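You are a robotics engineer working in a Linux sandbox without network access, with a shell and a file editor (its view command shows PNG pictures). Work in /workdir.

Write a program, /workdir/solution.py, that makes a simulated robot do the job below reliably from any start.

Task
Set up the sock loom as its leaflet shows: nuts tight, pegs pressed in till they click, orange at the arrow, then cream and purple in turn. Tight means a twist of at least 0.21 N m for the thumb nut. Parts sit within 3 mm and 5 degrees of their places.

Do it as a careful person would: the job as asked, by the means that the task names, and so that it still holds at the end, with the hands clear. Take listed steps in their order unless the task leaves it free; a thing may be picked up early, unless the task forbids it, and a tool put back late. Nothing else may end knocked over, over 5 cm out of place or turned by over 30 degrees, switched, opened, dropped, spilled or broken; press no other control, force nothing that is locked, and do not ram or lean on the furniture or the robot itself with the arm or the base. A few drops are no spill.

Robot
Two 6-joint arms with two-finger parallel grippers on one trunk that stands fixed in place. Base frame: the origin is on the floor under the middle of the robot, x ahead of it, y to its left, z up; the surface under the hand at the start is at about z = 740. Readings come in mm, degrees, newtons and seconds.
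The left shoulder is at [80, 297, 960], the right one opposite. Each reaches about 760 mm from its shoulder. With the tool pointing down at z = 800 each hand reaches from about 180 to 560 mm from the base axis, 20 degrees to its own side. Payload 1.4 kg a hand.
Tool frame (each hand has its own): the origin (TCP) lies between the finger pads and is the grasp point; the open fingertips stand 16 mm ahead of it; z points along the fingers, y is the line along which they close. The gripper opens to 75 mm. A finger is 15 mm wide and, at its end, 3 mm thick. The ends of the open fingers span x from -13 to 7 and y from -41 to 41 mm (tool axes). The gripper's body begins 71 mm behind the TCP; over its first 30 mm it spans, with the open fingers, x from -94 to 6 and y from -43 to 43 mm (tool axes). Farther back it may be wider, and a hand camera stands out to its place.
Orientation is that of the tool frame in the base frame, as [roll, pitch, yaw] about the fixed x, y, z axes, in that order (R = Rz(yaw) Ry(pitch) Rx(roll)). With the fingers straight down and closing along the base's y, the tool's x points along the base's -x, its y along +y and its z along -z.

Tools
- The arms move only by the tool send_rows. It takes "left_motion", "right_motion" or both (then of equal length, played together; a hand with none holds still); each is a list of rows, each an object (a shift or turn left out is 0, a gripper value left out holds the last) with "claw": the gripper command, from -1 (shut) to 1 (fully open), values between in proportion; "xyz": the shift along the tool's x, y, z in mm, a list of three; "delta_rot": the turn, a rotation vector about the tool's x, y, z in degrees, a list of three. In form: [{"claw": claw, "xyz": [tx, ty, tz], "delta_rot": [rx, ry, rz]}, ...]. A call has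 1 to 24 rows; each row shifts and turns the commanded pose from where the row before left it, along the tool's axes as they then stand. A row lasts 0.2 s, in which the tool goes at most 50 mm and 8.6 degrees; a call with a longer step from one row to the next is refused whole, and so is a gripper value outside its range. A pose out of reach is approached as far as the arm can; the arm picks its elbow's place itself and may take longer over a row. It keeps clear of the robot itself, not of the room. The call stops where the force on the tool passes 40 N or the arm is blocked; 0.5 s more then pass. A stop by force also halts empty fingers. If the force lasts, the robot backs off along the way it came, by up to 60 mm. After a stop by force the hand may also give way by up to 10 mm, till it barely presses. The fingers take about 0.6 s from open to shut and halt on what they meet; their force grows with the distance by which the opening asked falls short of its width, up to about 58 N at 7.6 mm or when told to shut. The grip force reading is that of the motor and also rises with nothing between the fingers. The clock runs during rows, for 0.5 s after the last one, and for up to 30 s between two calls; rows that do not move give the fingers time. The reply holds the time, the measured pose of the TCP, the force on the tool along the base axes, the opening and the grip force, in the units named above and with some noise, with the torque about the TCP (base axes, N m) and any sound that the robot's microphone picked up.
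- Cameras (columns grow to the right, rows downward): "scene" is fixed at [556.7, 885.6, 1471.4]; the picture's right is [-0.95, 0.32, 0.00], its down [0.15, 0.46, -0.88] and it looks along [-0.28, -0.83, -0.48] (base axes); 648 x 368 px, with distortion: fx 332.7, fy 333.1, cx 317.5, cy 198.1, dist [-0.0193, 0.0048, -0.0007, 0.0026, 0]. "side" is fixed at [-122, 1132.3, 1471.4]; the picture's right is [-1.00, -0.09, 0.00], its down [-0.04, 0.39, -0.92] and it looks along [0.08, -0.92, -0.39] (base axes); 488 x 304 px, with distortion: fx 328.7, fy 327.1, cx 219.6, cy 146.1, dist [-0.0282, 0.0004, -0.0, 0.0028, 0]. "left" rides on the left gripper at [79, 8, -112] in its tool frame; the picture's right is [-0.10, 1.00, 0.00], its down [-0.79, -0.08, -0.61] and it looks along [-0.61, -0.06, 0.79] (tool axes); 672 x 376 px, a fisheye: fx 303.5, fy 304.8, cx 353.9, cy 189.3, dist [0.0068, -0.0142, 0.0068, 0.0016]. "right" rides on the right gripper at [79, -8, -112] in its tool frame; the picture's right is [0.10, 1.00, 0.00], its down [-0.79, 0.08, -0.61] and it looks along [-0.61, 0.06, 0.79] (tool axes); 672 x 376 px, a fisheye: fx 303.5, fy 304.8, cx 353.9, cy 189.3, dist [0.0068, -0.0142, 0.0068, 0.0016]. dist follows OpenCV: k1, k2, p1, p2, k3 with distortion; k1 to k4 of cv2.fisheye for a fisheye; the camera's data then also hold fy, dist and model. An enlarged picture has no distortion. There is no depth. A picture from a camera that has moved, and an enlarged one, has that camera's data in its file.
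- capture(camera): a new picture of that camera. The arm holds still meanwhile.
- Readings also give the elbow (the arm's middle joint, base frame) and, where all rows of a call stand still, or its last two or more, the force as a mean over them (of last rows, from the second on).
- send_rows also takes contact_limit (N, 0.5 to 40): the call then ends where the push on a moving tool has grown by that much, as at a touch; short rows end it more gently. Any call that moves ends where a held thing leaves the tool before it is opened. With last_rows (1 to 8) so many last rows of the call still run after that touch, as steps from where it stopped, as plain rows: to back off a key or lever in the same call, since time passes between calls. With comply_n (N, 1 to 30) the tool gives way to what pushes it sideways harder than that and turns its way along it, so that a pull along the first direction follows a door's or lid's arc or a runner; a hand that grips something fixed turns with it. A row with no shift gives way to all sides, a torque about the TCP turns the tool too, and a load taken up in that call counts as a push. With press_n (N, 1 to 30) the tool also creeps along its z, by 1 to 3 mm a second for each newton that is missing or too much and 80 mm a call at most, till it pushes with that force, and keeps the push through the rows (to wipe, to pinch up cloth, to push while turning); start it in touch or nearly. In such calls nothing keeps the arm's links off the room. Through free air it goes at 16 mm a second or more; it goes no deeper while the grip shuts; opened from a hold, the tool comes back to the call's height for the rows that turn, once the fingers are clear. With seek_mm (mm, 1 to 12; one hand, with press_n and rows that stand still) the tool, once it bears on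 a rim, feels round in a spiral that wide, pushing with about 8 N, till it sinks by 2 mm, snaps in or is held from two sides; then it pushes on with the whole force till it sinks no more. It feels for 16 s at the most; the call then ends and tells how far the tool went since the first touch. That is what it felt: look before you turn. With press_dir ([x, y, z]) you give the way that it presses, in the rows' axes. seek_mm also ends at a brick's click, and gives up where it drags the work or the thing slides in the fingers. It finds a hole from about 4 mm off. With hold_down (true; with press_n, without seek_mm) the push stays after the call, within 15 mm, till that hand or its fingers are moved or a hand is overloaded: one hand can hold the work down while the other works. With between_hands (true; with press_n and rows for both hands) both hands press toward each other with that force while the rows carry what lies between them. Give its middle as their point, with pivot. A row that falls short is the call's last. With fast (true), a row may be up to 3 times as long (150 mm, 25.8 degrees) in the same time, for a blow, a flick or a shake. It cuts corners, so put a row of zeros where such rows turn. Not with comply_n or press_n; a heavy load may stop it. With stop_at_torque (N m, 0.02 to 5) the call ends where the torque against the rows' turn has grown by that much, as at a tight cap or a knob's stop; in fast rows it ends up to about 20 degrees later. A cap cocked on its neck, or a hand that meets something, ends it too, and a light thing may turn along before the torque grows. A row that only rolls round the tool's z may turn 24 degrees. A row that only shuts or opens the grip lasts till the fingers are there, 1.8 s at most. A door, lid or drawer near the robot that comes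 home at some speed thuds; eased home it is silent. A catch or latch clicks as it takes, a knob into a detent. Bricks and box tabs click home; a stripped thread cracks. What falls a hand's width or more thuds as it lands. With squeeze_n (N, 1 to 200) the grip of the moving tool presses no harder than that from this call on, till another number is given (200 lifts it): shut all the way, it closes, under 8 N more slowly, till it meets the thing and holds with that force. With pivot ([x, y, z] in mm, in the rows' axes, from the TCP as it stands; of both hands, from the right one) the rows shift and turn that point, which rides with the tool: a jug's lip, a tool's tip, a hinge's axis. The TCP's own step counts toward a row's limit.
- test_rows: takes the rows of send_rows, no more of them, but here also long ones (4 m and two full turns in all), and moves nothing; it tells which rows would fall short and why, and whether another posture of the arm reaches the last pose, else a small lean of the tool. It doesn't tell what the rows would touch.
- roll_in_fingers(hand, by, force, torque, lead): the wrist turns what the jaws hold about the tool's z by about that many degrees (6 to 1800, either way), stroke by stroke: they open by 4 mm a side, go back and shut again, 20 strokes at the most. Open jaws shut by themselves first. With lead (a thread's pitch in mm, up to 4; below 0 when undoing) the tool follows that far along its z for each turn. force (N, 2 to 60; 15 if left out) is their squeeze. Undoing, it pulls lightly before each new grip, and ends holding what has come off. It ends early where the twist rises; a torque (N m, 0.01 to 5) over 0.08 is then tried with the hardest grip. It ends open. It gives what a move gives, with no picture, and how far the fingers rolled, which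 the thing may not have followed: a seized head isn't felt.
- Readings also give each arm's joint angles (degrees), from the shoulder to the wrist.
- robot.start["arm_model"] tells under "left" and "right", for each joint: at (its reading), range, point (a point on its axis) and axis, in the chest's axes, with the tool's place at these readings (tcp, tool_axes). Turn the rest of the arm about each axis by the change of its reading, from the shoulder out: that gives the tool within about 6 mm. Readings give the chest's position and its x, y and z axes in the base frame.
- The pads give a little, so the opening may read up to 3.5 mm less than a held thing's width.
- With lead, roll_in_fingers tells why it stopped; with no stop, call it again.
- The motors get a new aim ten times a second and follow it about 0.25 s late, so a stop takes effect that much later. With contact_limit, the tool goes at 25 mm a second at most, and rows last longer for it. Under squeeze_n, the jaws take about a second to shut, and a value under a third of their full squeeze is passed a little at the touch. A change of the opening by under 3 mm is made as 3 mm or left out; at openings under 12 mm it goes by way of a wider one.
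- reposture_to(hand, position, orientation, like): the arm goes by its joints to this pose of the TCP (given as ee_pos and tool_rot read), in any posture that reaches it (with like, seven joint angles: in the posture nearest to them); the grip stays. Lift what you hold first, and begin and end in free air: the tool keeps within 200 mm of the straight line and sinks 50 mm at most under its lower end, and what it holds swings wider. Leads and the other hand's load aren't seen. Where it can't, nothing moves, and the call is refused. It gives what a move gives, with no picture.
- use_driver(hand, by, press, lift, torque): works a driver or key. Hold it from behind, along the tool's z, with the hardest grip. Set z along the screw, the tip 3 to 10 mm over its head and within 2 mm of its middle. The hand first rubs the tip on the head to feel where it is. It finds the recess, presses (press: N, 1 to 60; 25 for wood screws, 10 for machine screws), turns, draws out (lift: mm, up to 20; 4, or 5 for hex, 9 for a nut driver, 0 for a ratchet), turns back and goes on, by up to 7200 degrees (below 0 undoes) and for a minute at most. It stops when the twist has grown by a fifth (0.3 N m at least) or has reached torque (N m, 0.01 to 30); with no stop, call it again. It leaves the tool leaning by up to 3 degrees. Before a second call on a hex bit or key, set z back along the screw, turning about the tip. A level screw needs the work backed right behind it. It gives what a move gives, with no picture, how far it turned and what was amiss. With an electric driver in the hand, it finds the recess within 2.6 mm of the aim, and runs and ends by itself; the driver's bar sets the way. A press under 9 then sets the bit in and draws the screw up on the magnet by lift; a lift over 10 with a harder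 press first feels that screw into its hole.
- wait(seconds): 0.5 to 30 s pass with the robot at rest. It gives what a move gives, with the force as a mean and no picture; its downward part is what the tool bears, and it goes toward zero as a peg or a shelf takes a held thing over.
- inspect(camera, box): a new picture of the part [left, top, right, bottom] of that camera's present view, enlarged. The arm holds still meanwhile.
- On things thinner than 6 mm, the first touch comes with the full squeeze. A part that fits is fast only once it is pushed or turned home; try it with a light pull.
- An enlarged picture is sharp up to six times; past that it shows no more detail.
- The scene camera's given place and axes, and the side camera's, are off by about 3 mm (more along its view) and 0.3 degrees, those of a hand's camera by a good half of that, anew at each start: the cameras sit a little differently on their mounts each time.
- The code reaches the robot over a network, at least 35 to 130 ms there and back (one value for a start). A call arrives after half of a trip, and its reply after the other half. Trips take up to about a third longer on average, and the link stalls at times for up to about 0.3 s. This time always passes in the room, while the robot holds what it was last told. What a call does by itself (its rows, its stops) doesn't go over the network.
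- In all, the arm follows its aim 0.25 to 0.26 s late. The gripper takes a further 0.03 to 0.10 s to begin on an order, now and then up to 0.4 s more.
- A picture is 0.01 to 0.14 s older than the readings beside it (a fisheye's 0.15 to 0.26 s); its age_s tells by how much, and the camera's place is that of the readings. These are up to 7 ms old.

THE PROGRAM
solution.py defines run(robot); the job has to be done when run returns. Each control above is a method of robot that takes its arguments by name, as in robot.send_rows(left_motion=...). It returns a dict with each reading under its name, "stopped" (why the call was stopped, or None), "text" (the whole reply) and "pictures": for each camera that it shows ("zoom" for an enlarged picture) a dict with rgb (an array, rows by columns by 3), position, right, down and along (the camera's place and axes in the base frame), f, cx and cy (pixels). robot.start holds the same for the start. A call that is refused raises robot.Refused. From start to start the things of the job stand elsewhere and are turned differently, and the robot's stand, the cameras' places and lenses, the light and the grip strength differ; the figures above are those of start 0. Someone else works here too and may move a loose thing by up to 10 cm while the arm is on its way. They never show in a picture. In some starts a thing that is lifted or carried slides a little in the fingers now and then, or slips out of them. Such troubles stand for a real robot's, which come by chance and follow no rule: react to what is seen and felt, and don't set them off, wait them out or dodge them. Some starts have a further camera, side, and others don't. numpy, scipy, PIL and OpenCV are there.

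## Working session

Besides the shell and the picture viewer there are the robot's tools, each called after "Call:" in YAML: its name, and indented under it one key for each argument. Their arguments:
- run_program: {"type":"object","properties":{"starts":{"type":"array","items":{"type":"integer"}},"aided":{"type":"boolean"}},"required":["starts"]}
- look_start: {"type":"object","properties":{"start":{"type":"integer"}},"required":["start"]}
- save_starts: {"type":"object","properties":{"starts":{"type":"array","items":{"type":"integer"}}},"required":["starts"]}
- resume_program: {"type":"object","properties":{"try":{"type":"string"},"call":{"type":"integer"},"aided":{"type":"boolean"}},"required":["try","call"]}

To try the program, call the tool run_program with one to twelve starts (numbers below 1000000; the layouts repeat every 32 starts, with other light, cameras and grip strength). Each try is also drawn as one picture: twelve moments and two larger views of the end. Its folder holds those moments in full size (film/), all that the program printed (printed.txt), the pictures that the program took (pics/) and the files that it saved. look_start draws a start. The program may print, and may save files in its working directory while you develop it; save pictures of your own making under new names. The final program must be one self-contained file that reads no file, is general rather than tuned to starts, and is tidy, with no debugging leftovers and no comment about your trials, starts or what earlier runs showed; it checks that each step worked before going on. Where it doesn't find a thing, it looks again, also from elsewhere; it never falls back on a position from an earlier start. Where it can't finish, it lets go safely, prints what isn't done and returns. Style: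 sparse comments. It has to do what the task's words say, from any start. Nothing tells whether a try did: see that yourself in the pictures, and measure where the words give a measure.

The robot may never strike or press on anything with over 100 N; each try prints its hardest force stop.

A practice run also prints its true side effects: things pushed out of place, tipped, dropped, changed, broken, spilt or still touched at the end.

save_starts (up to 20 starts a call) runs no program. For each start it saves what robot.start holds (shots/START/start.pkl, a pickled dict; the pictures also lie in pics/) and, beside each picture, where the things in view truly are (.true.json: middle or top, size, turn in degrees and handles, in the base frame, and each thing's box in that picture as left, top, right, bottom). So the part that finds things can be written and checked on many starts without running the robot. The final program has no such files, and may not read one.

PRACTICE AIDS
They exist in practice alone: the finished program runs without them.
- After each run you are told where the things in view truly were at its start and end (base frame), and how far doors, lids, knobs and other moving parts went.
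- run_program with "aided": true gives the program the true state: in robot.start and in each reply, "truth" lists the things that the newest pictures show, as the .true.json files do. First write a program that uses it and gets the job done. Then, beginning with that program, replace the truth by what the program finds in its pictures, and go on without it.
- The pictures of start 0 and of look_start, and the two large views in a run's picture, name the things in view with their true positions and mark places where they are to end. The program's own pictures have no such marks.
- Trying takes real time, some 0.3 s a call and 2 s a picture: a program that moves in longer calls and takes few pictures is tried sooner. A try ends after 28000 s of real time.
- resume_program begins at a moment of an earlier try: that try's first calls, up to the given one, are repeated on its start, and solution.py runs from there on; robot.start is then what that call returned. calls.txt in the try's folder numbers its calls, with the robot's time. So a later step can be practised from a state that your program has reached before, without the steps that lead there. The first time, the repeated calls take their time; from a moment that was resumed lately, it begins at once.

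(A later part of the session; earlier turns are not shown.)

```bash
cd /workdir && ls runs | tail -15 && cat build.sh && wc -l src/*.py
```

```text
036_start26
036_start27
037_start9
039_start166
039_start19
039_start23
039_start233
039_start25
039_start265
039_start297
039_start48
039_start51
039_start56
039_start57
039_start99
#!/bin/sh
cd /workdir; cat src/*.py "$@" > solution.py; python3 -m py_compile solution.py
  145 src/a_kin.py
  164 src/b_world.py
  180 src/c_view.py
  266 src/d_find.py
  381 src/e_arm.py
  232 src/f_plan.py
  653 src/g_job.py
 2021 total
```

```bash
cd /workdir && cat src/g_job.py
```

```text
# ---------------------------------------------------------------- the job

PEG_HOLES = np.vstack([RAIL_HOLES, (0, 119, RAIL_Z), (0, -119, RAIL_Z)])
PLACES = {'brown': STUDS, 'brass': STUDS, 'orange': PEG_HOLES[[0]], 'purple': PEG_HOLES[[2, 4, 6, 7, 9, 11, 13]],
          'cream': PEG_HOLES[[1, 3, 5, 8, 10, 12, 14, 15]]}
NAMES = {'brown': 'bridge', 'brass': 'thumb nut', 'orange': 'orange peg', 'purple': 'purple peg', 'cream': 'cream peg'}
STROKE_STEP = 7.5
TIME_LIMIT = 8000.0
END_ON = -36.0  # the swing at which a held peg hides behind its head
NUT_TOP = RAIL_Z + 15
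NUT_LOW = NUT_TOP + 2.5  # from here on the twist is read more often
TIGHT = 0.38  # N m over the free-running twist, with a margin for the joints' friction


def part(hole):
    """Which part a peg hole is in: 0 for the rails, 1 or -1 for a bridge."""
    return int(np.sign(hole[1])) if abs(hole[0]) < 10 else 0


def nearest(places, point):
    return min(places, key=lambda place: norm((place - point)[:2]))


def in_loom(peg):
    tip = peg.foot()
    return peg.standing() and norm((nearest(PEG_HOLES, tip) - tip)[:2]) < 9 and tip[2] < RAIL_Z


def fenced_in(thing):
    """Whether the fitted pegs would stand between the robot and this thing."""
    return thing.p[0] > -50 and abs(thing.p[1]) < 150


class Job:
    def __init__(self, robot):
        self.things = [peg_in(hole, None, 0.0) for hole in RACK_HOLES]
        self.backdrop = Backdrop()
        self.arms = [Arm(robot, hand, self.things, self.backdrop) for hand in SIDE]
        self.arm = self.arms[1]
        self.rng = np.random.default_rng(0)
        self.failed, self.tight, self.presses, self.unclicked = [], [], [], []
        self.grasp, self.relays, self.fitters = None, 0, {}
        self.searches = dict.fromkeys(PLACES, 0)

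    def use(self, arm):
        if arm is not self.arm:
            self.arm.travel(PARK)
            self.arm, arm.cov = arm, arm.cov + np.diag(4 * BOARD_DRIFT) ** 2

    def loose(self, colour):
        return [t for t in self.things if t.colour == colour and not t.fixed]

    def open_places(self, colour):
        fitted = [t.p for t in self.things if t.fixed and t.colour == colour]
        return [place for place in PLACES[colour] if all(norm((place - p)[:2]) > 6 for p in fitted)]

    def places_for(self, thing):
        """Pegs that look alike click either in the rails or in a bridge, so each tries the rails first."""
        places = self.open_places(thing.colour)
        if thing.kind != 'peg':
            return places
        untried = [hole for hole in places if part(hole) not in thing.refused] or places
        return [hole for hole in untried if not part(hole)] or untried

    def lying(self):
        return [t for t in self.things if not t.fixed and not t.standing()]

    def beside(self, others, gap):
        """Other things that lie this near to these."""
        return [t for t in self.lying() if t not in others and self.open_places(t.colour) and any(overlap(t, other) > -gap for other in others)]

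    def fix(self, thing):
        thing.fixed = True
        self.things.append(thing)

    def forget(self, gone):
        self.things[:] = [t for t in self.things if t not in gone]

    # -- knowing where things are

    def observe(self):
        view = self.arm.look()
        if norm(np.sqrt(np.diag(view.cov)[:3])) < 8:
            if view.holes:
                self.backdrop.note(view)
            self.note_standing(view)
            self.note_lying(view)
        return view

    def note_standing(self, view):
        sites = [(hole, None) for hole in RACK_HOLES] + [(hole, c) for c in PEG_COLOURS for hole in self.open_places(c)]
        for hole, due in sites:
            if unit(view.pos - hole)[2] < 0.6 or not view.sees(hole + lathe((0, 7))).all():
                continue
            there = [t for t in self.things if t.standing() and norm((t.p - hole)[:2]) < 5]
            if hole_shade(view, hole, np.eye(3), 4.2) < 0.6:
                self.forget(there)
            elif view.sees(hole + 44 * UP) and (there or due):
                peg = standing_peg(view, hole)
                if due and peg.colour == due:
                    peg = max((fit(view, peg_in(hole + z * UP, due), (1, 1, 2), (2, 2, 2), (2.5, 1.5, 1, 0.8)) for z in (0, 6)),
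                              key=lambda t: t.score)
                if peg.score > max([t.score for t in there], default=0.7) and due in (None, peg.colour):
                    peg.refused = sum((t.refused for t in there), ())
                    self.forget(there)
                    self.things.append(peg)

    def note_lying(self, view):
        lying = self.lying()
        shown = {t: view.sees(t.beads()[:, :3]).mean() * (unit(view.pos - t.p)[2] > 0.6) for t in lying}
        raised = [t for t in self.things if t not in lying and not 0 < t.score < 0.45]
        if self.arm.held:
            raised.append(self.arm.held.carried(*self.arm.pose()))
        screens = view.project(np.vstack([STUDS] + [t.beads()[:, :3] for t in raised if t.colour]))

        def screened(thing, reach):
            return norm(screens - view.project(thing.middle()), axis=1).min() < reach * view.scale(thing.middle())

        missing = [t for t in lying if shown[t] == 1 and not screened(t, 25)]
        least = {colour: LEAST[colour] * max(0.8, 1 - 0.07 * count) for colour, count in self.searches.items()}
        for thing in lying_things(view, [t for t in lying if shown[t] > 0.7], self.backdrop, least):
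            mirage = hidden(view, thing.beads()[:, :3], [t for t in raised if t.colour in (None, thing.colour)], 1).mean() > 0.4
            if mirage or screened(thing, 7) or any(overlap(t, thing) > 5 for t in raised if t.fixed):
                continue
            rivals = [t for t in self.things if t in lying and overlap(t, thing) > 5]
            same = [t.trust for t in rivals if alike(t, thing)]
            missing = [t for t in missing if t not in rivals]
            if same or all(thing.score > t.score - 0.05 or shown[t] == 1 and norm(t.middle() - thing.middle()) > 7 for t in rivals):
                thing.trust = min(3, 1 + max(same, default=0))
                thing.refused = sum((t.refused for t in rivals if t.colour == thing.colour), ())
                self.forget(rivals)
                self.things.append(thing)
        for thing in missing:
            thing.trust -= 1 if coloured(view, thing) > 0.6 else 3
        self.forget([t for t in missing if t.trust < 1])

    def scan(self, targets, distance=310):
        views = []
        for target in targets:
            patch = target + np.stack(grid((-55, 0, 55), (-55, 0, 55), [0]), -1)
            if views and np.any([v.sees(patch) & (unit(v.pos - patch)[:, 2] > 0.8) for v in views], 0).all():
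                continue
            arms = sorted(self.arms, key=lambda arm: norm((arm.base() - target)[:2]) - 170 * (arm is self.arm))
            for arm, away in itertools.product(arms, (distance, 0.8 * distance)):
                q = arm.viewpoint(target, away, self.rng)
                if q is not None:
                    self.use(arm)
                    arm.travel(q)
                    views.append(self.observe())
                    break
        return views

    def survey(self, side, distance=310):
        self.scan([np.array([x, side * y, 757.0]) + self.rng.uniform(-1, 1, 3) * [310 - distance, 310 - distance, 0] / 2
                   for y in (400, 290, 180, 60) for x in (-165, -50, 75)], distance)

    def search(self, near):
        offsets = [(0, 0, 0), (-75, -75, 0), (75, -75, 0), (75, 75, 0), (-75, 75, 0)]
        self.scan(np.clip(near + np.array(offsets), (-190, -440, 757), (110, 410, 757)), 280)

    def seek(self, colour):
        """Surveys one half from nearer; with each such search, weaker matches of this colour count."""
        self.searches[colour] += 1
        self.survey((1, -1)[(colour == 'cream') == self.searches[colour] % 2], 260)

    def confirm(self, thing):
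        """Looks again at something seen only once, with holes in view to place it by, and forgets it unless it shows."""
        spot, known = thing.middle(), self.lying()
        for share, distance in ((0.3, 260), (0.6, 310), (0, 240)):
            self.scan([spot + share * (nearest(HOLES, spot) - spot)], distance)
            again = [t for t in self.loose(thing.colour) if t not in known and norm(t.middle() - spot) < 20]
            for other in again:
                other.trust = max(2, other.trust)
            if again:
                break
        self.forget([thing])

    # -- choosing

    def fitting(self, arm, thing):
        key = arm.hand, thing.colour, thing.refused
        if key not in self.fitters:
            self.fitters[key] = fitter(arm, thing.colour, self.places_for(thing))
        return self.fitters[key]

    def choose(self, arm, thing, direct, like=None, limit=np.inf):
        """The cheapest grasp from which the thing can be fitted directly, or else just moved."""
        grasp = grasps(thing, direct)
        grasp = some(grasp, grasp.cost < limit)
        failures = sum(np.exp(-(apart(grasp, p, R) / 2) ** 2) for hand, p, R in self.failed if hand == arm.hand)
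        cost = grasp.cost + np.where(failures < 1.7 + arm.daring / 2, 7 * failures, np.inf)
        cost = cost + effort(arm, grasp.p, grasp.R, grasp.opening, target=thing)
        if thing.kind == 'peg' and in_loom(thing):
            cost = cost + (lever(grasp.R, PEG_PAD) / 35) ** 2
        elif direct and np.isfinite(cost).any():
            ok = np.argsort(cost)[:min(np.isfinite(cost).sum(), 250)]
            cost, rest = np.full(len(cost), np.inf), cost[ok] + self.fitting(arm, thing)(thing, some(grasp, ok))
            cost[ok] = rest
        stay = 0 if like is None else 4 * apart(grasp, like.p, like.R)
        return some(grasp._replace(cost=cost), (cost + stay).argmin())

    def best_rest(self, arm, held, grasp):
        """Where to lay the thing down so that one of the arms can fit it from there."""
        cost, p, R, lying = rests(arm, held, grasp.by_head, grasp.opening)
        middle = np.mean([other.base()[1] for other in self.arms])
        best = np.inf, None, None, None
        for k in np.argsort(cost + 2.5 * self.rng.gumbel(size=len(cost)))[:50]:
            if cost[k] < best[0]:
                there = lying.carried(p[k], R[k])
                onward = min(self.choose(other, there, True, limit=1.5).cost for other in self.arms)
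                total = cost[k] + min(onward, 60 + abs(there.p[1] - middle) / 20)
                best = min(best, (total, p[k], R[k], lying), key=lambda option: option[0])
        return best

    def plan(self, things, to_fit):
        """A good way to take one of these things: the arm, the thing, the grasp and whether it is fitted from that."""
        def rank(way):
            grasp, arm, thing = way
            return grasp.cost + (arm is not self.arm) - 5 * min(thing.score, 0.8) - 5 * bool(thing.refused) + 3 * thing.doubtful()

        self.fitters.clear()
        for grasp, arm, thing in sorted([(self.choose(arm, t, to_fit), arm, t) for t in things for arm in self.arms], key=rank):
            cost, direct = grasp.cost, to_fit
            for carrier in self.arms if to_fit and cost > 22 and not in_loom(thing) else ():
                carry = self.choose(carrier, thing, False)
                if carry.cost + 12 < cost:
                    total = carry.cost + self.best_rest(carrier, in_hand(thing, carry), carry)[0] + 6 + 5 * self.relays
                    if total < cost:
                        cost, grasp, arm, direct = total, carry, carrier, False
            if np.isfinite(cost):
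                return arm, thing, grasp, direct
        return None

    def advance(self, colour):
        """Fits one thing of this colour, brings one to where it can be fitted from, or clears the way for one."""
        things = [t for t in self.loose(colour) if in_loom(t)] or self.loose(colour)
        seats = [seated(colour, spot) for spot in self.open_places(colour)]
        blockers = self.beside(seats, 2) or [t for t in self.lying() if colour in PEG_COLOURS and fenced_in(t) and self.open_places(t.colour)]
        for daring, choice in ((0, blockers), (1.5, blockers), (0, things), (1.5, things), (0, self.beside(things + seats, 20)), (3, things)):
            for arm in self.arms:
                arm.daring = max(daring, min(3, self.relays // 2 * 1.5))
            way = self.plan(choice, choice is things)
            if way:
                break
        else:
            self.forget([t for t in things if not t.standing()])
            self.failed.clear()
            raise Trouble('no %s can be taken' % NAMES[colour])
        arm, thing, grasp, direct = way
        if thing.doubtful():
            return self.confirm(thing)
        arm.daring += 0.7
        self.take(arm, thing, grasp, direct)
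        self.relays = self.relays + 1 if choice is things and not direct else 0
        if in_loom(thing):
            arm.heard = ''
            arm.grip(0)
            if self.seat(nearest(PEG_HOLES, thing.p)):
                return
        else:
            arm.rise(14, step=4)
            arm.rise(16)
        if not direct:
            self.lay()
        elif thing.kind == 'peg':
            self.fit_peg()
        else:
            self.fit_on_stud()

    # -- handling

    def take(self, arm, thing, grasp, direct):
        self.use(arm)
        arm.sync()
        for _ in range(4):
            self.grasp = grasp
            if abs(arm.opening - max(grasp.opening, HOVER_OPENING)) > 3:
                arm.grip(max(grasp.opening, HOVER_OPENING))
            arm.travel(arm.joints(grasp.p + HOVER * UP, grasp.R))
            self.observe()
            near = [t for t in self.loose(thing.colour) if norm(t.middle() - thing.middle()) < 25 and in_loom(t) == in_loom(thing)]
            if near:
                thing = min(near, key=lambda t: norm(t.middle() - thing.middle()))
            if not near or thing.doubtful():
                self.forget([thing] * (not near))
                raise Trouble('the %s is not where it was' % NAMES[thing.colour])
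            grasp = self.choose(arm, thing, direct, grasp)
            if not np.isfinite(grasp.cost):
                raise Trouble('the %s cannot be taken as planned' % NAMES[thing.colour])
            if apart(grasp, self.grasp.p, self.grasp.R) < 1.6:
                break
        else:
            raise Trouble('no steady plan for the grasp')
        self.grasp = grasp
        arm.line(grasp.p + 17 * UP, grasp.R, step=8, claw=grasp.opening)
        arm.settle(grasp.p + 17 * UP, grasp.R, PEG_PAD, tol=1.0, tries=3)
        arm.line(grasp.p + 0.7 * UP, grasp.R, step=2.5)
        if norm(arm.settle(grasp.p, grasp.R, PEG_PAD, tol=0.9, tries=3)[:3]) > 4:
            raise Trouble('the fingers do not get down')
        p, R = arm.pose()
        if grasp.dip > 1:  # tilted fingers scoop the thing towards the lower one
            arm.line(p - (grasp.dip + 2.5) * UP - 1.5 * grasp.dip * np.sign(R[2, 1]) * R[:, 1], R, step=2)
< truncated lines 303-356 >
...easure(np.linspace(-gain, 15 * np.sign(gain), 7), 2.0) > CLEAR_FIT
        if not found or swing(arm.held) < -22:
            arm.held = arm.held.swung(END_ON - swing(arm.held) if gain > 0 else 0)
            raise Trouble('the peg is not to be made out in the fingers')

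    def aim(self, last):
        """Swings the peg until a hole can take it; gives that hole and the hand's yaw, or None if none is in reach."""
        arm, holes = self.arm, self.places_for(self.arm.held)
        for swipes in range(5):
            cost, yaw = insertions(arm, holes, arm.held.p, [swing(arm.held)])
            swiped = swipe_costs(insertions(arm, holes, arm.held.p, PEG_LEANS)[0].min(0))
            if cost.min() < swiped.min() + 3 + 2 * swipes or not np.isfinite(swiped.min()) or swipes == 4:
                break
            self.swipe(PEG_LEANS[swiped.argmin()])
        k = np.argmin(cost[:, 0] - [2 * np.array_equal(hole, last) for hole in holes])
        return (holes[k], yaw[k, 0]) if np.isfinite(cost[k, 0]) else (None, None)

    def fit_peg(self):
        arm, hole, offset, slid = self.arm, None, np.zeros(2), bool(self.arm.held.refused)
        for attempt in range(12):
            last, (hole, yaw) = hole, self.aim(hole)
            if hole is None:
                return self.lay()
            again, b = np.array_equal(hole, last), swing(arm.held)
            R = arm.upright(tool(yaw, b))
            arm.travel(arm.joints(hole + (15 if again else 21) * UP - R @ arm.held.foot(), R), claw=0, squeeze_n=200)
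            view = arm.look()
            self.check_load(2.0 if slid else 0.2)
            if abs(swing(arm.held) - b) > 6:
                continue
            spot = min([hole] + list(view.on_plane(dark_spots(view)[:, :2], RAIL_Z)), key=lambda P: 2.5 if P is hole else norm(P - hole))
            offset = offset * again + (attempt > 2) * self.rng.normal(0, 0.5, 2)
            off = self.enter(spot, yaw, offset)
            slid = off is None
            if off is not None:
                offset = np.clip(0.6 * offset - (0.3, 0.5) * np.clip(off[:2], -3, 3), -1.6, 1.6)
                arm.rise(RAIL_Z + 12 - arm.tip()[2], step=4)
            elif self.seat(spot):
                return
        raise Trouble('the peg does not go in')

    def slide_in(self, mark, R, offset, way, tilt):
        """Lands the held thing tilted and short of the mark, drags it along way so that it dips in, and straightens it."""
        arm, t = self.arm, np.linspace(0, 1, 5)[1:, None]
        tip, leaning = arm.held.foot(), expm(np.radians(tilt) * (1 - np.vstack([0, t]))) @ R
        start = mark + offset - 2 * way - leaning[0] @ tip
        arm.line(start + 8 * UP, leaning[0], step=6, rest=0)
        arm.line(start + 3 * UP, leaning[0], step=2.5)
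        arm.settle(start + 3 * UP, leaning[0], tip, tol=0.7, weights=(1, 1, 0.5, 0.3, 0.3, 0.1), tries=4)
        arm.line(start - 2 * UP, leaning[0], step=2)
        drag = arm.joints(start - 2 * UP + t * (6 * way - 2 * UP), leaning[[0] * 4])
        straighten = arm.joints(mark + (1 - t) * offset - (4 + 3 * t) * UP + (4 - 3 * t) * way - leaning[1:] @ tip, leaning[1:])
        arm.follow(np.vstack([drag, straighten]), arm.strain(tip, -2 * UP))

    def enter(self, hole, yaw, offset):
        """Tries the peg's tip in the hole; gives how far off it is, unless it sank."""
        arm, axes = self.arm, rot('z', yaw)
        arm.heard = ''
        self.slide_in(hole, arm.upright(tool(yaw, swing(arm.held))), axes[:, :2] @ offset, -axes[:, 0], -8 * axes[:, 1])
        held, view = arm.held, arm.look()
        seen = arm.measure(view=view) > 0.6
        off = (arm.tip() - hole) @ axes
        arm.held = arm.held if off[2] > -5 else held
        dipped = seen and off[2] < -1.7 and abs(off[1]) < 2 and -2 < off[0] < 4.5
        return None if 'snap' in arm.heard or dipped or off[2] < -7 and norm(off[:2]) < 3.5 else off

    def press(self, hole, forces, sway=0.0):
        """Pushes harder and harder until the peg clicks or strays; gives the depth of its tip once the push is off."""
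        arm = self.arm
        tip, R, force = arm.held.foot(), arm.pose()[1], 0
        with contextlib.suppress(Trouble):
            for force in np.minimum(forces, 18 / np.abs(arm.strain(tip, UP)).max()) if 'snap' not in arm.heard else ():
                arm.push(tip, force, sway)
                off, tilt = arm.tip() - hole, norm(logm(arm.pose()[1] @ R.T))
                if 'snap' in arm.heard or tilt > 0.2 or norm(off[:2]) > 5 + force / 3 or off[2] < -16 - force / 2:
                    break
            arm.push(tip, force / 3)
        arm.push(tip, 0)
        return RAIL_Z - arm.tip()[2]

    def seat(self, hole):
        """Presses the peg home, or leaves it standing for a fresh grip. False if it has come out again."""
        arm, key = self.arm, tuple(nearest(PEG_HOLES, hole))
        depth = self.press(hole, (4, 8, 12, 16, 20))
        if depth > 3 and 'snap' not in arm.heard:
            depth = self.press(hole, (14, 22, 31), min(1.8 + 1.6 * self.presses.count(key), 5))
        clicked = 'snap' in arm.heard
        self.presses += [key] * bool(depth > 3)
        hopeless = not clicked and depth > 7 and (self.presses.count(key) > 7 or len(arm.held.refused) > 4)
        if not clicked and not hopeless and arm.draws_out():
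            arm.held.refused += (part(hole),) * bool(8 < depth < 14)
            self.presses = [other for other in self.presses if other != key]
            self.fitters.clear()
            return False
        peg = self.leave(hole, clicked or hopeless)
        self.unclicked += [peg] * bool(hopeless)
        self.release(25)
        return True

    def leave(self, hole, for_good):
        peg = peg_in(hole + 3 * UP * (not for_good), self.arm.held.colour, 0.5)
        peg.refused, peg.fixed = self.arm.held.refused, for_good
        self.things.append(peg)
        return peg

    def fit_on_stud(self):
        arm, kind, colour = self.arm, self.arm.held.kind, self.arm.held.colour
        arm.grip(0)
        self.check_load(2.0)
        studs, P, poses = zip(*[(stud, p, R) for stud in self.open_places(colour) for p, R in seatings(colour, stud)])
        turned = np.array(poses) @ arm.held.R.T
        cost = effort(arm, P - turned @ arm.held.p, turned, self.grasp.opening, (4, 14))
        if not np.isfinite(cost.min()):
            raise Trouble('the %s cannot be brought to a stud' % kind)
        stud, pose, ahead = studs[cost.argmin()], poses[cost.argmin()], np.array([1.0, 0, 0])

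        def hand(height, twist=3.0):
            R = rot('z', np.sign(stud[1]) * np.asarray(twist)) @ pose @ arm.held.R.T
            return stud + np.multiply.outer(height, UP) - R @ arm.held.foot(), R

        for attempt in range(24):
            if attempt % 3 == 0:
                arm.travel(arm.joints(*hand(14 if attempt else 20)))
                arm.look()
                self.check_load()
            aside = 1.5 * ahead + rot('z', 90 + 137.5 * attempt) @ ahead * 0.9 * np.sqrt(attempt % 12)
            self.slide_in(stud, hand(0)[1], aside, ahead, np.array([0, -3 if kind == 'bridge' else -7, 0]))
            if arm.tip()[2] < stud[2] - 4.5 and norm((arm.tip() - stud)[:2]) < 6:
                break
            arm.rise(stud[2] + 8 - arm.tip()[2], step=4)
        else:
            raise Trouble('the %s does not go onto the stud' % kind)
        if kind == 'bridge':
            self.drop_between_rails(hand)
        arm.push(arm.held.foot(), 3)
        arm.push(arm.held.foot(), 0)
        self.fix(seated(colour, stud))
        self.release(self.grasp.opening)

    def drop_between_rails(self, hand):
        """Rests the bridge's high edge on the far rail and twists it off."""
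        arm = self.arm
        for start, end in ((3, -2), (5, -3), (3, -5), (7, 0), (2, -7), (5, -5)):
            arm.line(*hand(-10, start), step=3)
            heights = np.r_[-12, -14, -16, [-17.5] * 7, -19, -20.5, -22, -23.5]
            twists = np.r_[[start] * 3, np.linspace(start, end, 7), np.linspace(end, (start + end) / 2, 4)]
            with contextlib.suppress(Trouble):
                arm.follow(arm.joints(*hand(heights, twists)), np.outer(ramp(heights, -11, -17), arm.strain(arm.held.foot(), -2 * UP)))
            if arm.held.carried(*arm.pose()).at(60, 0, -12)[2] < RAIL_Z - 3.5:
                return
            arm.rise(RAIL_Z + 4 - arm.tip()[2], step=3)
        raise Trouble('the bridge does not go between the rails')

    def tighten(self, stud):
        nut = next(t for t in self.things if t.fixed and t.kind == 'nut' and norm((t.p - stud)[:2]) < 6)
        arm = max(self.arms, key=lambda arm: strokes(arm, stud + UP)[0])
        _, turns, pad = strokes(arm, stud + UP)
        if turns is None:
            raise Trouble('the nut is out of reach')
        self.use(arm)
        turns = rot('z', -np.arange(0, 10 * len(turns) - 9, STROKE_STEP / 2)) @ turns[0]

        def joints(steps, lift=0.0):
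            return arm.joints(nut.p + (lift - 5) * UP - turns[steps] @ pad, turns[steps])

        arm.grip(44)
        arm.travel(joints(0, 25))
        arm.look()
        arm.line(nut.p - 5 * UP - turns[0] @ pad, turns[0], step=3)
        readings, total, strained = [], 0, 6 * (nut.p[2] < NUT_LOW)
        while total < 12 * 360:
            arm.settle(nut.p - 5 * UP - turns[0] @ pad, turns[0], pad, tol=1.4, tries=3)
            arm.grip(0, 48 if strained else 28)
            if not 22 < arm.opening < 31:
                if total == 0 and arm.opening < 10:
                    self.forget([nut])
                raise Trouble('the fingers missed the nut')
            k = 0
            while k < len(turns) - 2:
                steps = np.arange(k, min(k + (2 if strained else 11 if nut.p[2] < NUT_LOW else 25), len(turns)), 1 if strained else 2)[1:]
                turned = (steps[-1] - k) * STROKE_STEP / 2
                nut.p[2] = max(NUT_TOP, nut.p[2] - turned / 360)
                arm.follow(joints(steps), slack=10, rest=1)
                k, total = steps[-1], total + turned
                twist = arm.twist - (np.percentile(readings, 40) if len(readings) > 4 else 0.15)
                if twist > TIGHT and strained:
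                    self.tight.append(tuple(stud))
                    nut.p[2] = NUT_TOP
                    arm.play([arm.motor], rest=2)
                    return self.release(44)
                if twist > 0.12 and not strained:
                    arm.grip(0, 48)
                strained = 6 if twist > 0.12 else max(strained - 1, 0)
                readings += [arm.twist] * (not strained)
            arm.grip(44)
            arm.sync()
            arm.follow(joints(np.r_[k:0:-2, 0]))
        raise Trouble('the nut does not tighten')

    def recover(self):
        arm = self.arm
        arm.sync()
        self.fitters.clear()
        near = arm.pose()[0] if self.grasp is None or arm.held else self.grasp.p
        if self.grasp is not None:
            self.failed.append((arm.hand, self.grasp.p, self.grasp.R))
        if arm.held and arm.opening > 5:
            held = arm.held.carried(*arm.pose())
            if not over_loom(held.foot()) or arm.draws_out():
                arm.rise(12, step=3)
                arm.rise(12)
                arm.sync()
                return self.lay()
            if in_loom(held):
                self.leave(nearest(PEG_HOLES, held.foot()), 'snap' in arm.heard)
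            elif held.kind != 'peg' and norm((nearest(STUDS, held.p) - held.p)[:2]) < 6:
                self.fix(seated(held.colour, nearest(STUDS, held.p)))
        self.release(max(arm.opening + 7 * (arm.opening < 54), 22))
        arm.sync()
        self.search(near)

    def attempt(self, action, *arguments):
        """Runs one step, and after trouble gets the hand empty and clear again."""
        for step in [lambda: action(*arguments)] + [self.recover] * 4:
            try:
                step()
                break
            except Exception as trouble:
                print('Trouble:', trouble)
        self.grasp = None if self.arm.held is None else self.grasp
        return self.arm.held is None

    def get_ready(self):
        for arm in self.arms:
            arm.sync()
        for arm in self.arms:
            self.use(arm)
            arm.calibrate()

    def complete(self, colour):
        """Fills all places of this colour; tells whether that worked."""
        for turn in range(6 * len(PLACES[colour]) + 20):
            overdue = turn > 2 * len(PLACES[colour]) + 4 and turn % 6 == 0 and self.searches[colour] < 4
            slack = [stud for stud in STUDS if colour == 'brass' and tuple(stud) not in self.tight
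                     and not any(np.array_equal(stud, place) for place in self.open_places(colour))]
            if slack:
                step = self.tighten, slack[0]
            elif not self.open_places(colour):
                return True
            elif self.loose(colour) and not overdue:
                step = self.advance, colour
            elif self.searches[colour] < 10:
                step = self.seek, colour
            else:
                break
            if self.arm.clock > TIME_LIMIT or not self.attempt(*step):
                break
        return False

    def review(self):
        """Looks over the loom and reopens the place of any peg whose hole shows empty."""
        for y in (-80, 80):
            for view in self.scan([np.array([0.0, y, RAIL_Z])], 270):
                spots = view.on_plane(dark_spots(view)[:, :2], RAIL_Z)
                self.forget([t for t in self.things if t.fixed and t.kind == 'peg' and np.any(norm((spots - t.p)[:, :2], axis=1) < 2)])

    def work(self):
        for _ in range(3):
            try:
                self.get_ready()
                break
            except Exception as trouble:
                print('Trouble:', trouble)
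        else:
            return
        for side in (-1, 1):
            self.attempt(self.survey, side)
        for colour in list(PLACES) * 2:
            if len(self.loose(colour)) < len(PLACES[colour]):
                self.attempt(self.seek, colour)
        if all(self.complete(colour) for colour in PLACES):
            self.attempt(self.review)
            all(self.complete(colour) for colour in PEG_COLOURS)

    def finish(self):
        arm = self.arm
        for step in ([lambda: self.release(arm.opening + 12)] if arm.held else []) + [lambda: arm.travel(PARK)]:
                step()
        missing = ['%d x %s not fitted' % (len(self.open_places(c)), NAMES[c]) for c in PLACES if self.open_places(c)]
        missing += ['a thumb nut not tight'] * (2 - len(self.tight)) + ['a %s did not click' % NAMES[t.colour] for t in self.unclicked]
        print('Not done: ' + '; '.join(missing) if missing else 'The loom is set up.')


def run(robot):
    job = Job(robot)
    job.work()
    job.finish()
```

```bash
cd /workdir && sed -n 300,360p src/g_job.py
```

```text
        p, R = arm.pose()
        if grasp.dip > 1:  # tilted fingers scoop the thing towards the lower one
            arm.line(p - (grasp.dip + 2.5) * UP - 1.5 * grasp.dip * np.sign(R[2, 1]) * R[:, 1], R, step=2)
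            arm.grip(grasp.width + 7)
        arm.grip(grasp.width - 8 if grasp.width > 20 else 0, 18)  # a miss must not shove the thing far
        p[2] = arm.pose()[0][2]
        if abs(arm.opening - grasp.width) > 1.7:
            raise Trouble('the fingers did not shut on the %s' % NAMES[thing.colour])
        self.forget([thing])
        arm.held = in_hand(thing, grasp._replace(p=p, R=R))

    def check_load(self, depth_sd=0.2):
        arm = self.arm
        swings, sure, least = (range(-45, 91, 15), 0.91, 0.82) if arm.held.kind == 'peg' else ((-14, 0, 14), 0.85, CLEAR_FIT)
        if arm.measure(depth_sd=depth_sd) < sure and arm.measure(swings, 2.0) < least:
            raise Trouble('the %s is not to be made out in the fingers' % NAMES[arm.held.colour])

    def release(self, opening):
        self.arm.held = None
        self.arm.grip(opening)
        self.arm.rise(HOVER)

    def lay(self):
        arm = self.arm
        cost, p, R, lying = self.best_rest(arm, arm.held, self.grasp)
        if not np.isfinite(cost):
            raise Trouble('there is no room to lay it down')
        turn = logm(arm.held.R @ lying.R.T)
        path = np.array([p + R @ (lying.foot() - lying.moved(lying.p, expm(turn * t) @ lying.R).foot()) for t in np.linspace(1, 0, 10)])
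        arm.travel(arm.joints(path[0] + 20 * UP, R))
        self.observe()
        arm.line(path[0] + 8 * UP, R, step=6)
        if norm(turn) > 0.03:
            arm.grip(0, 8)
        arm.line(path[0] + UP, R, step=2.5)
        arm.follow(arm.joints(path + 0.7 * UP, np.broadcast_to(R, (len(path), 3, 3))))
        self.things.append(lying.carried(*arm.pose()))
        self.release(self.grasp.opening)
        self.observe()

    def swipe(self, goal):
        arm = self.arm
        path, R, out, gain = plan_swipe(arm, goal)
        arm.travel(arm.joints(path[0] + 7 * out + 16 * UP, R))
        self.observe()
        arm.grip(0, 5)
        arm.line(path[0] + 7 * out + UP, R, step=3)
        arm.settle(path[0] + 7 * out, R, PEG_PAD, tol=1.0, tries=2)
        path = np.vstack([path[0] + 3 * out, path])
        ahead = np.outer(np.linspace(0, 3, len(path)).clip(0, 1), arm.strain(arm.held.foot(), -0.6 * out))
        arm.follow(arm.joints(path, np.broadcast_to(R, (len(path), 3, 3))), ahead)
        arm.settle(path[-1], R, PEG_PAD, tol=1.2, tries=2)
        arm.line(path[-1] + 5 * out, R, step=3)
        arm.grip(0)
        arm.held = arm.held.swung(gain)
        arm.rise(25)
        found = arm.measure(np.linspace(-gain, 15 * np.sign(gain), 7), 2.0) > CLEAR_FIT
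        if not found or swing(arm.held) < -22:
            arm.held = arm.held.swung(END_ON - swing(arm.held) if gain > 0 else 0)
            raise Trouble('the peg is not to be made out in the fingers')
```

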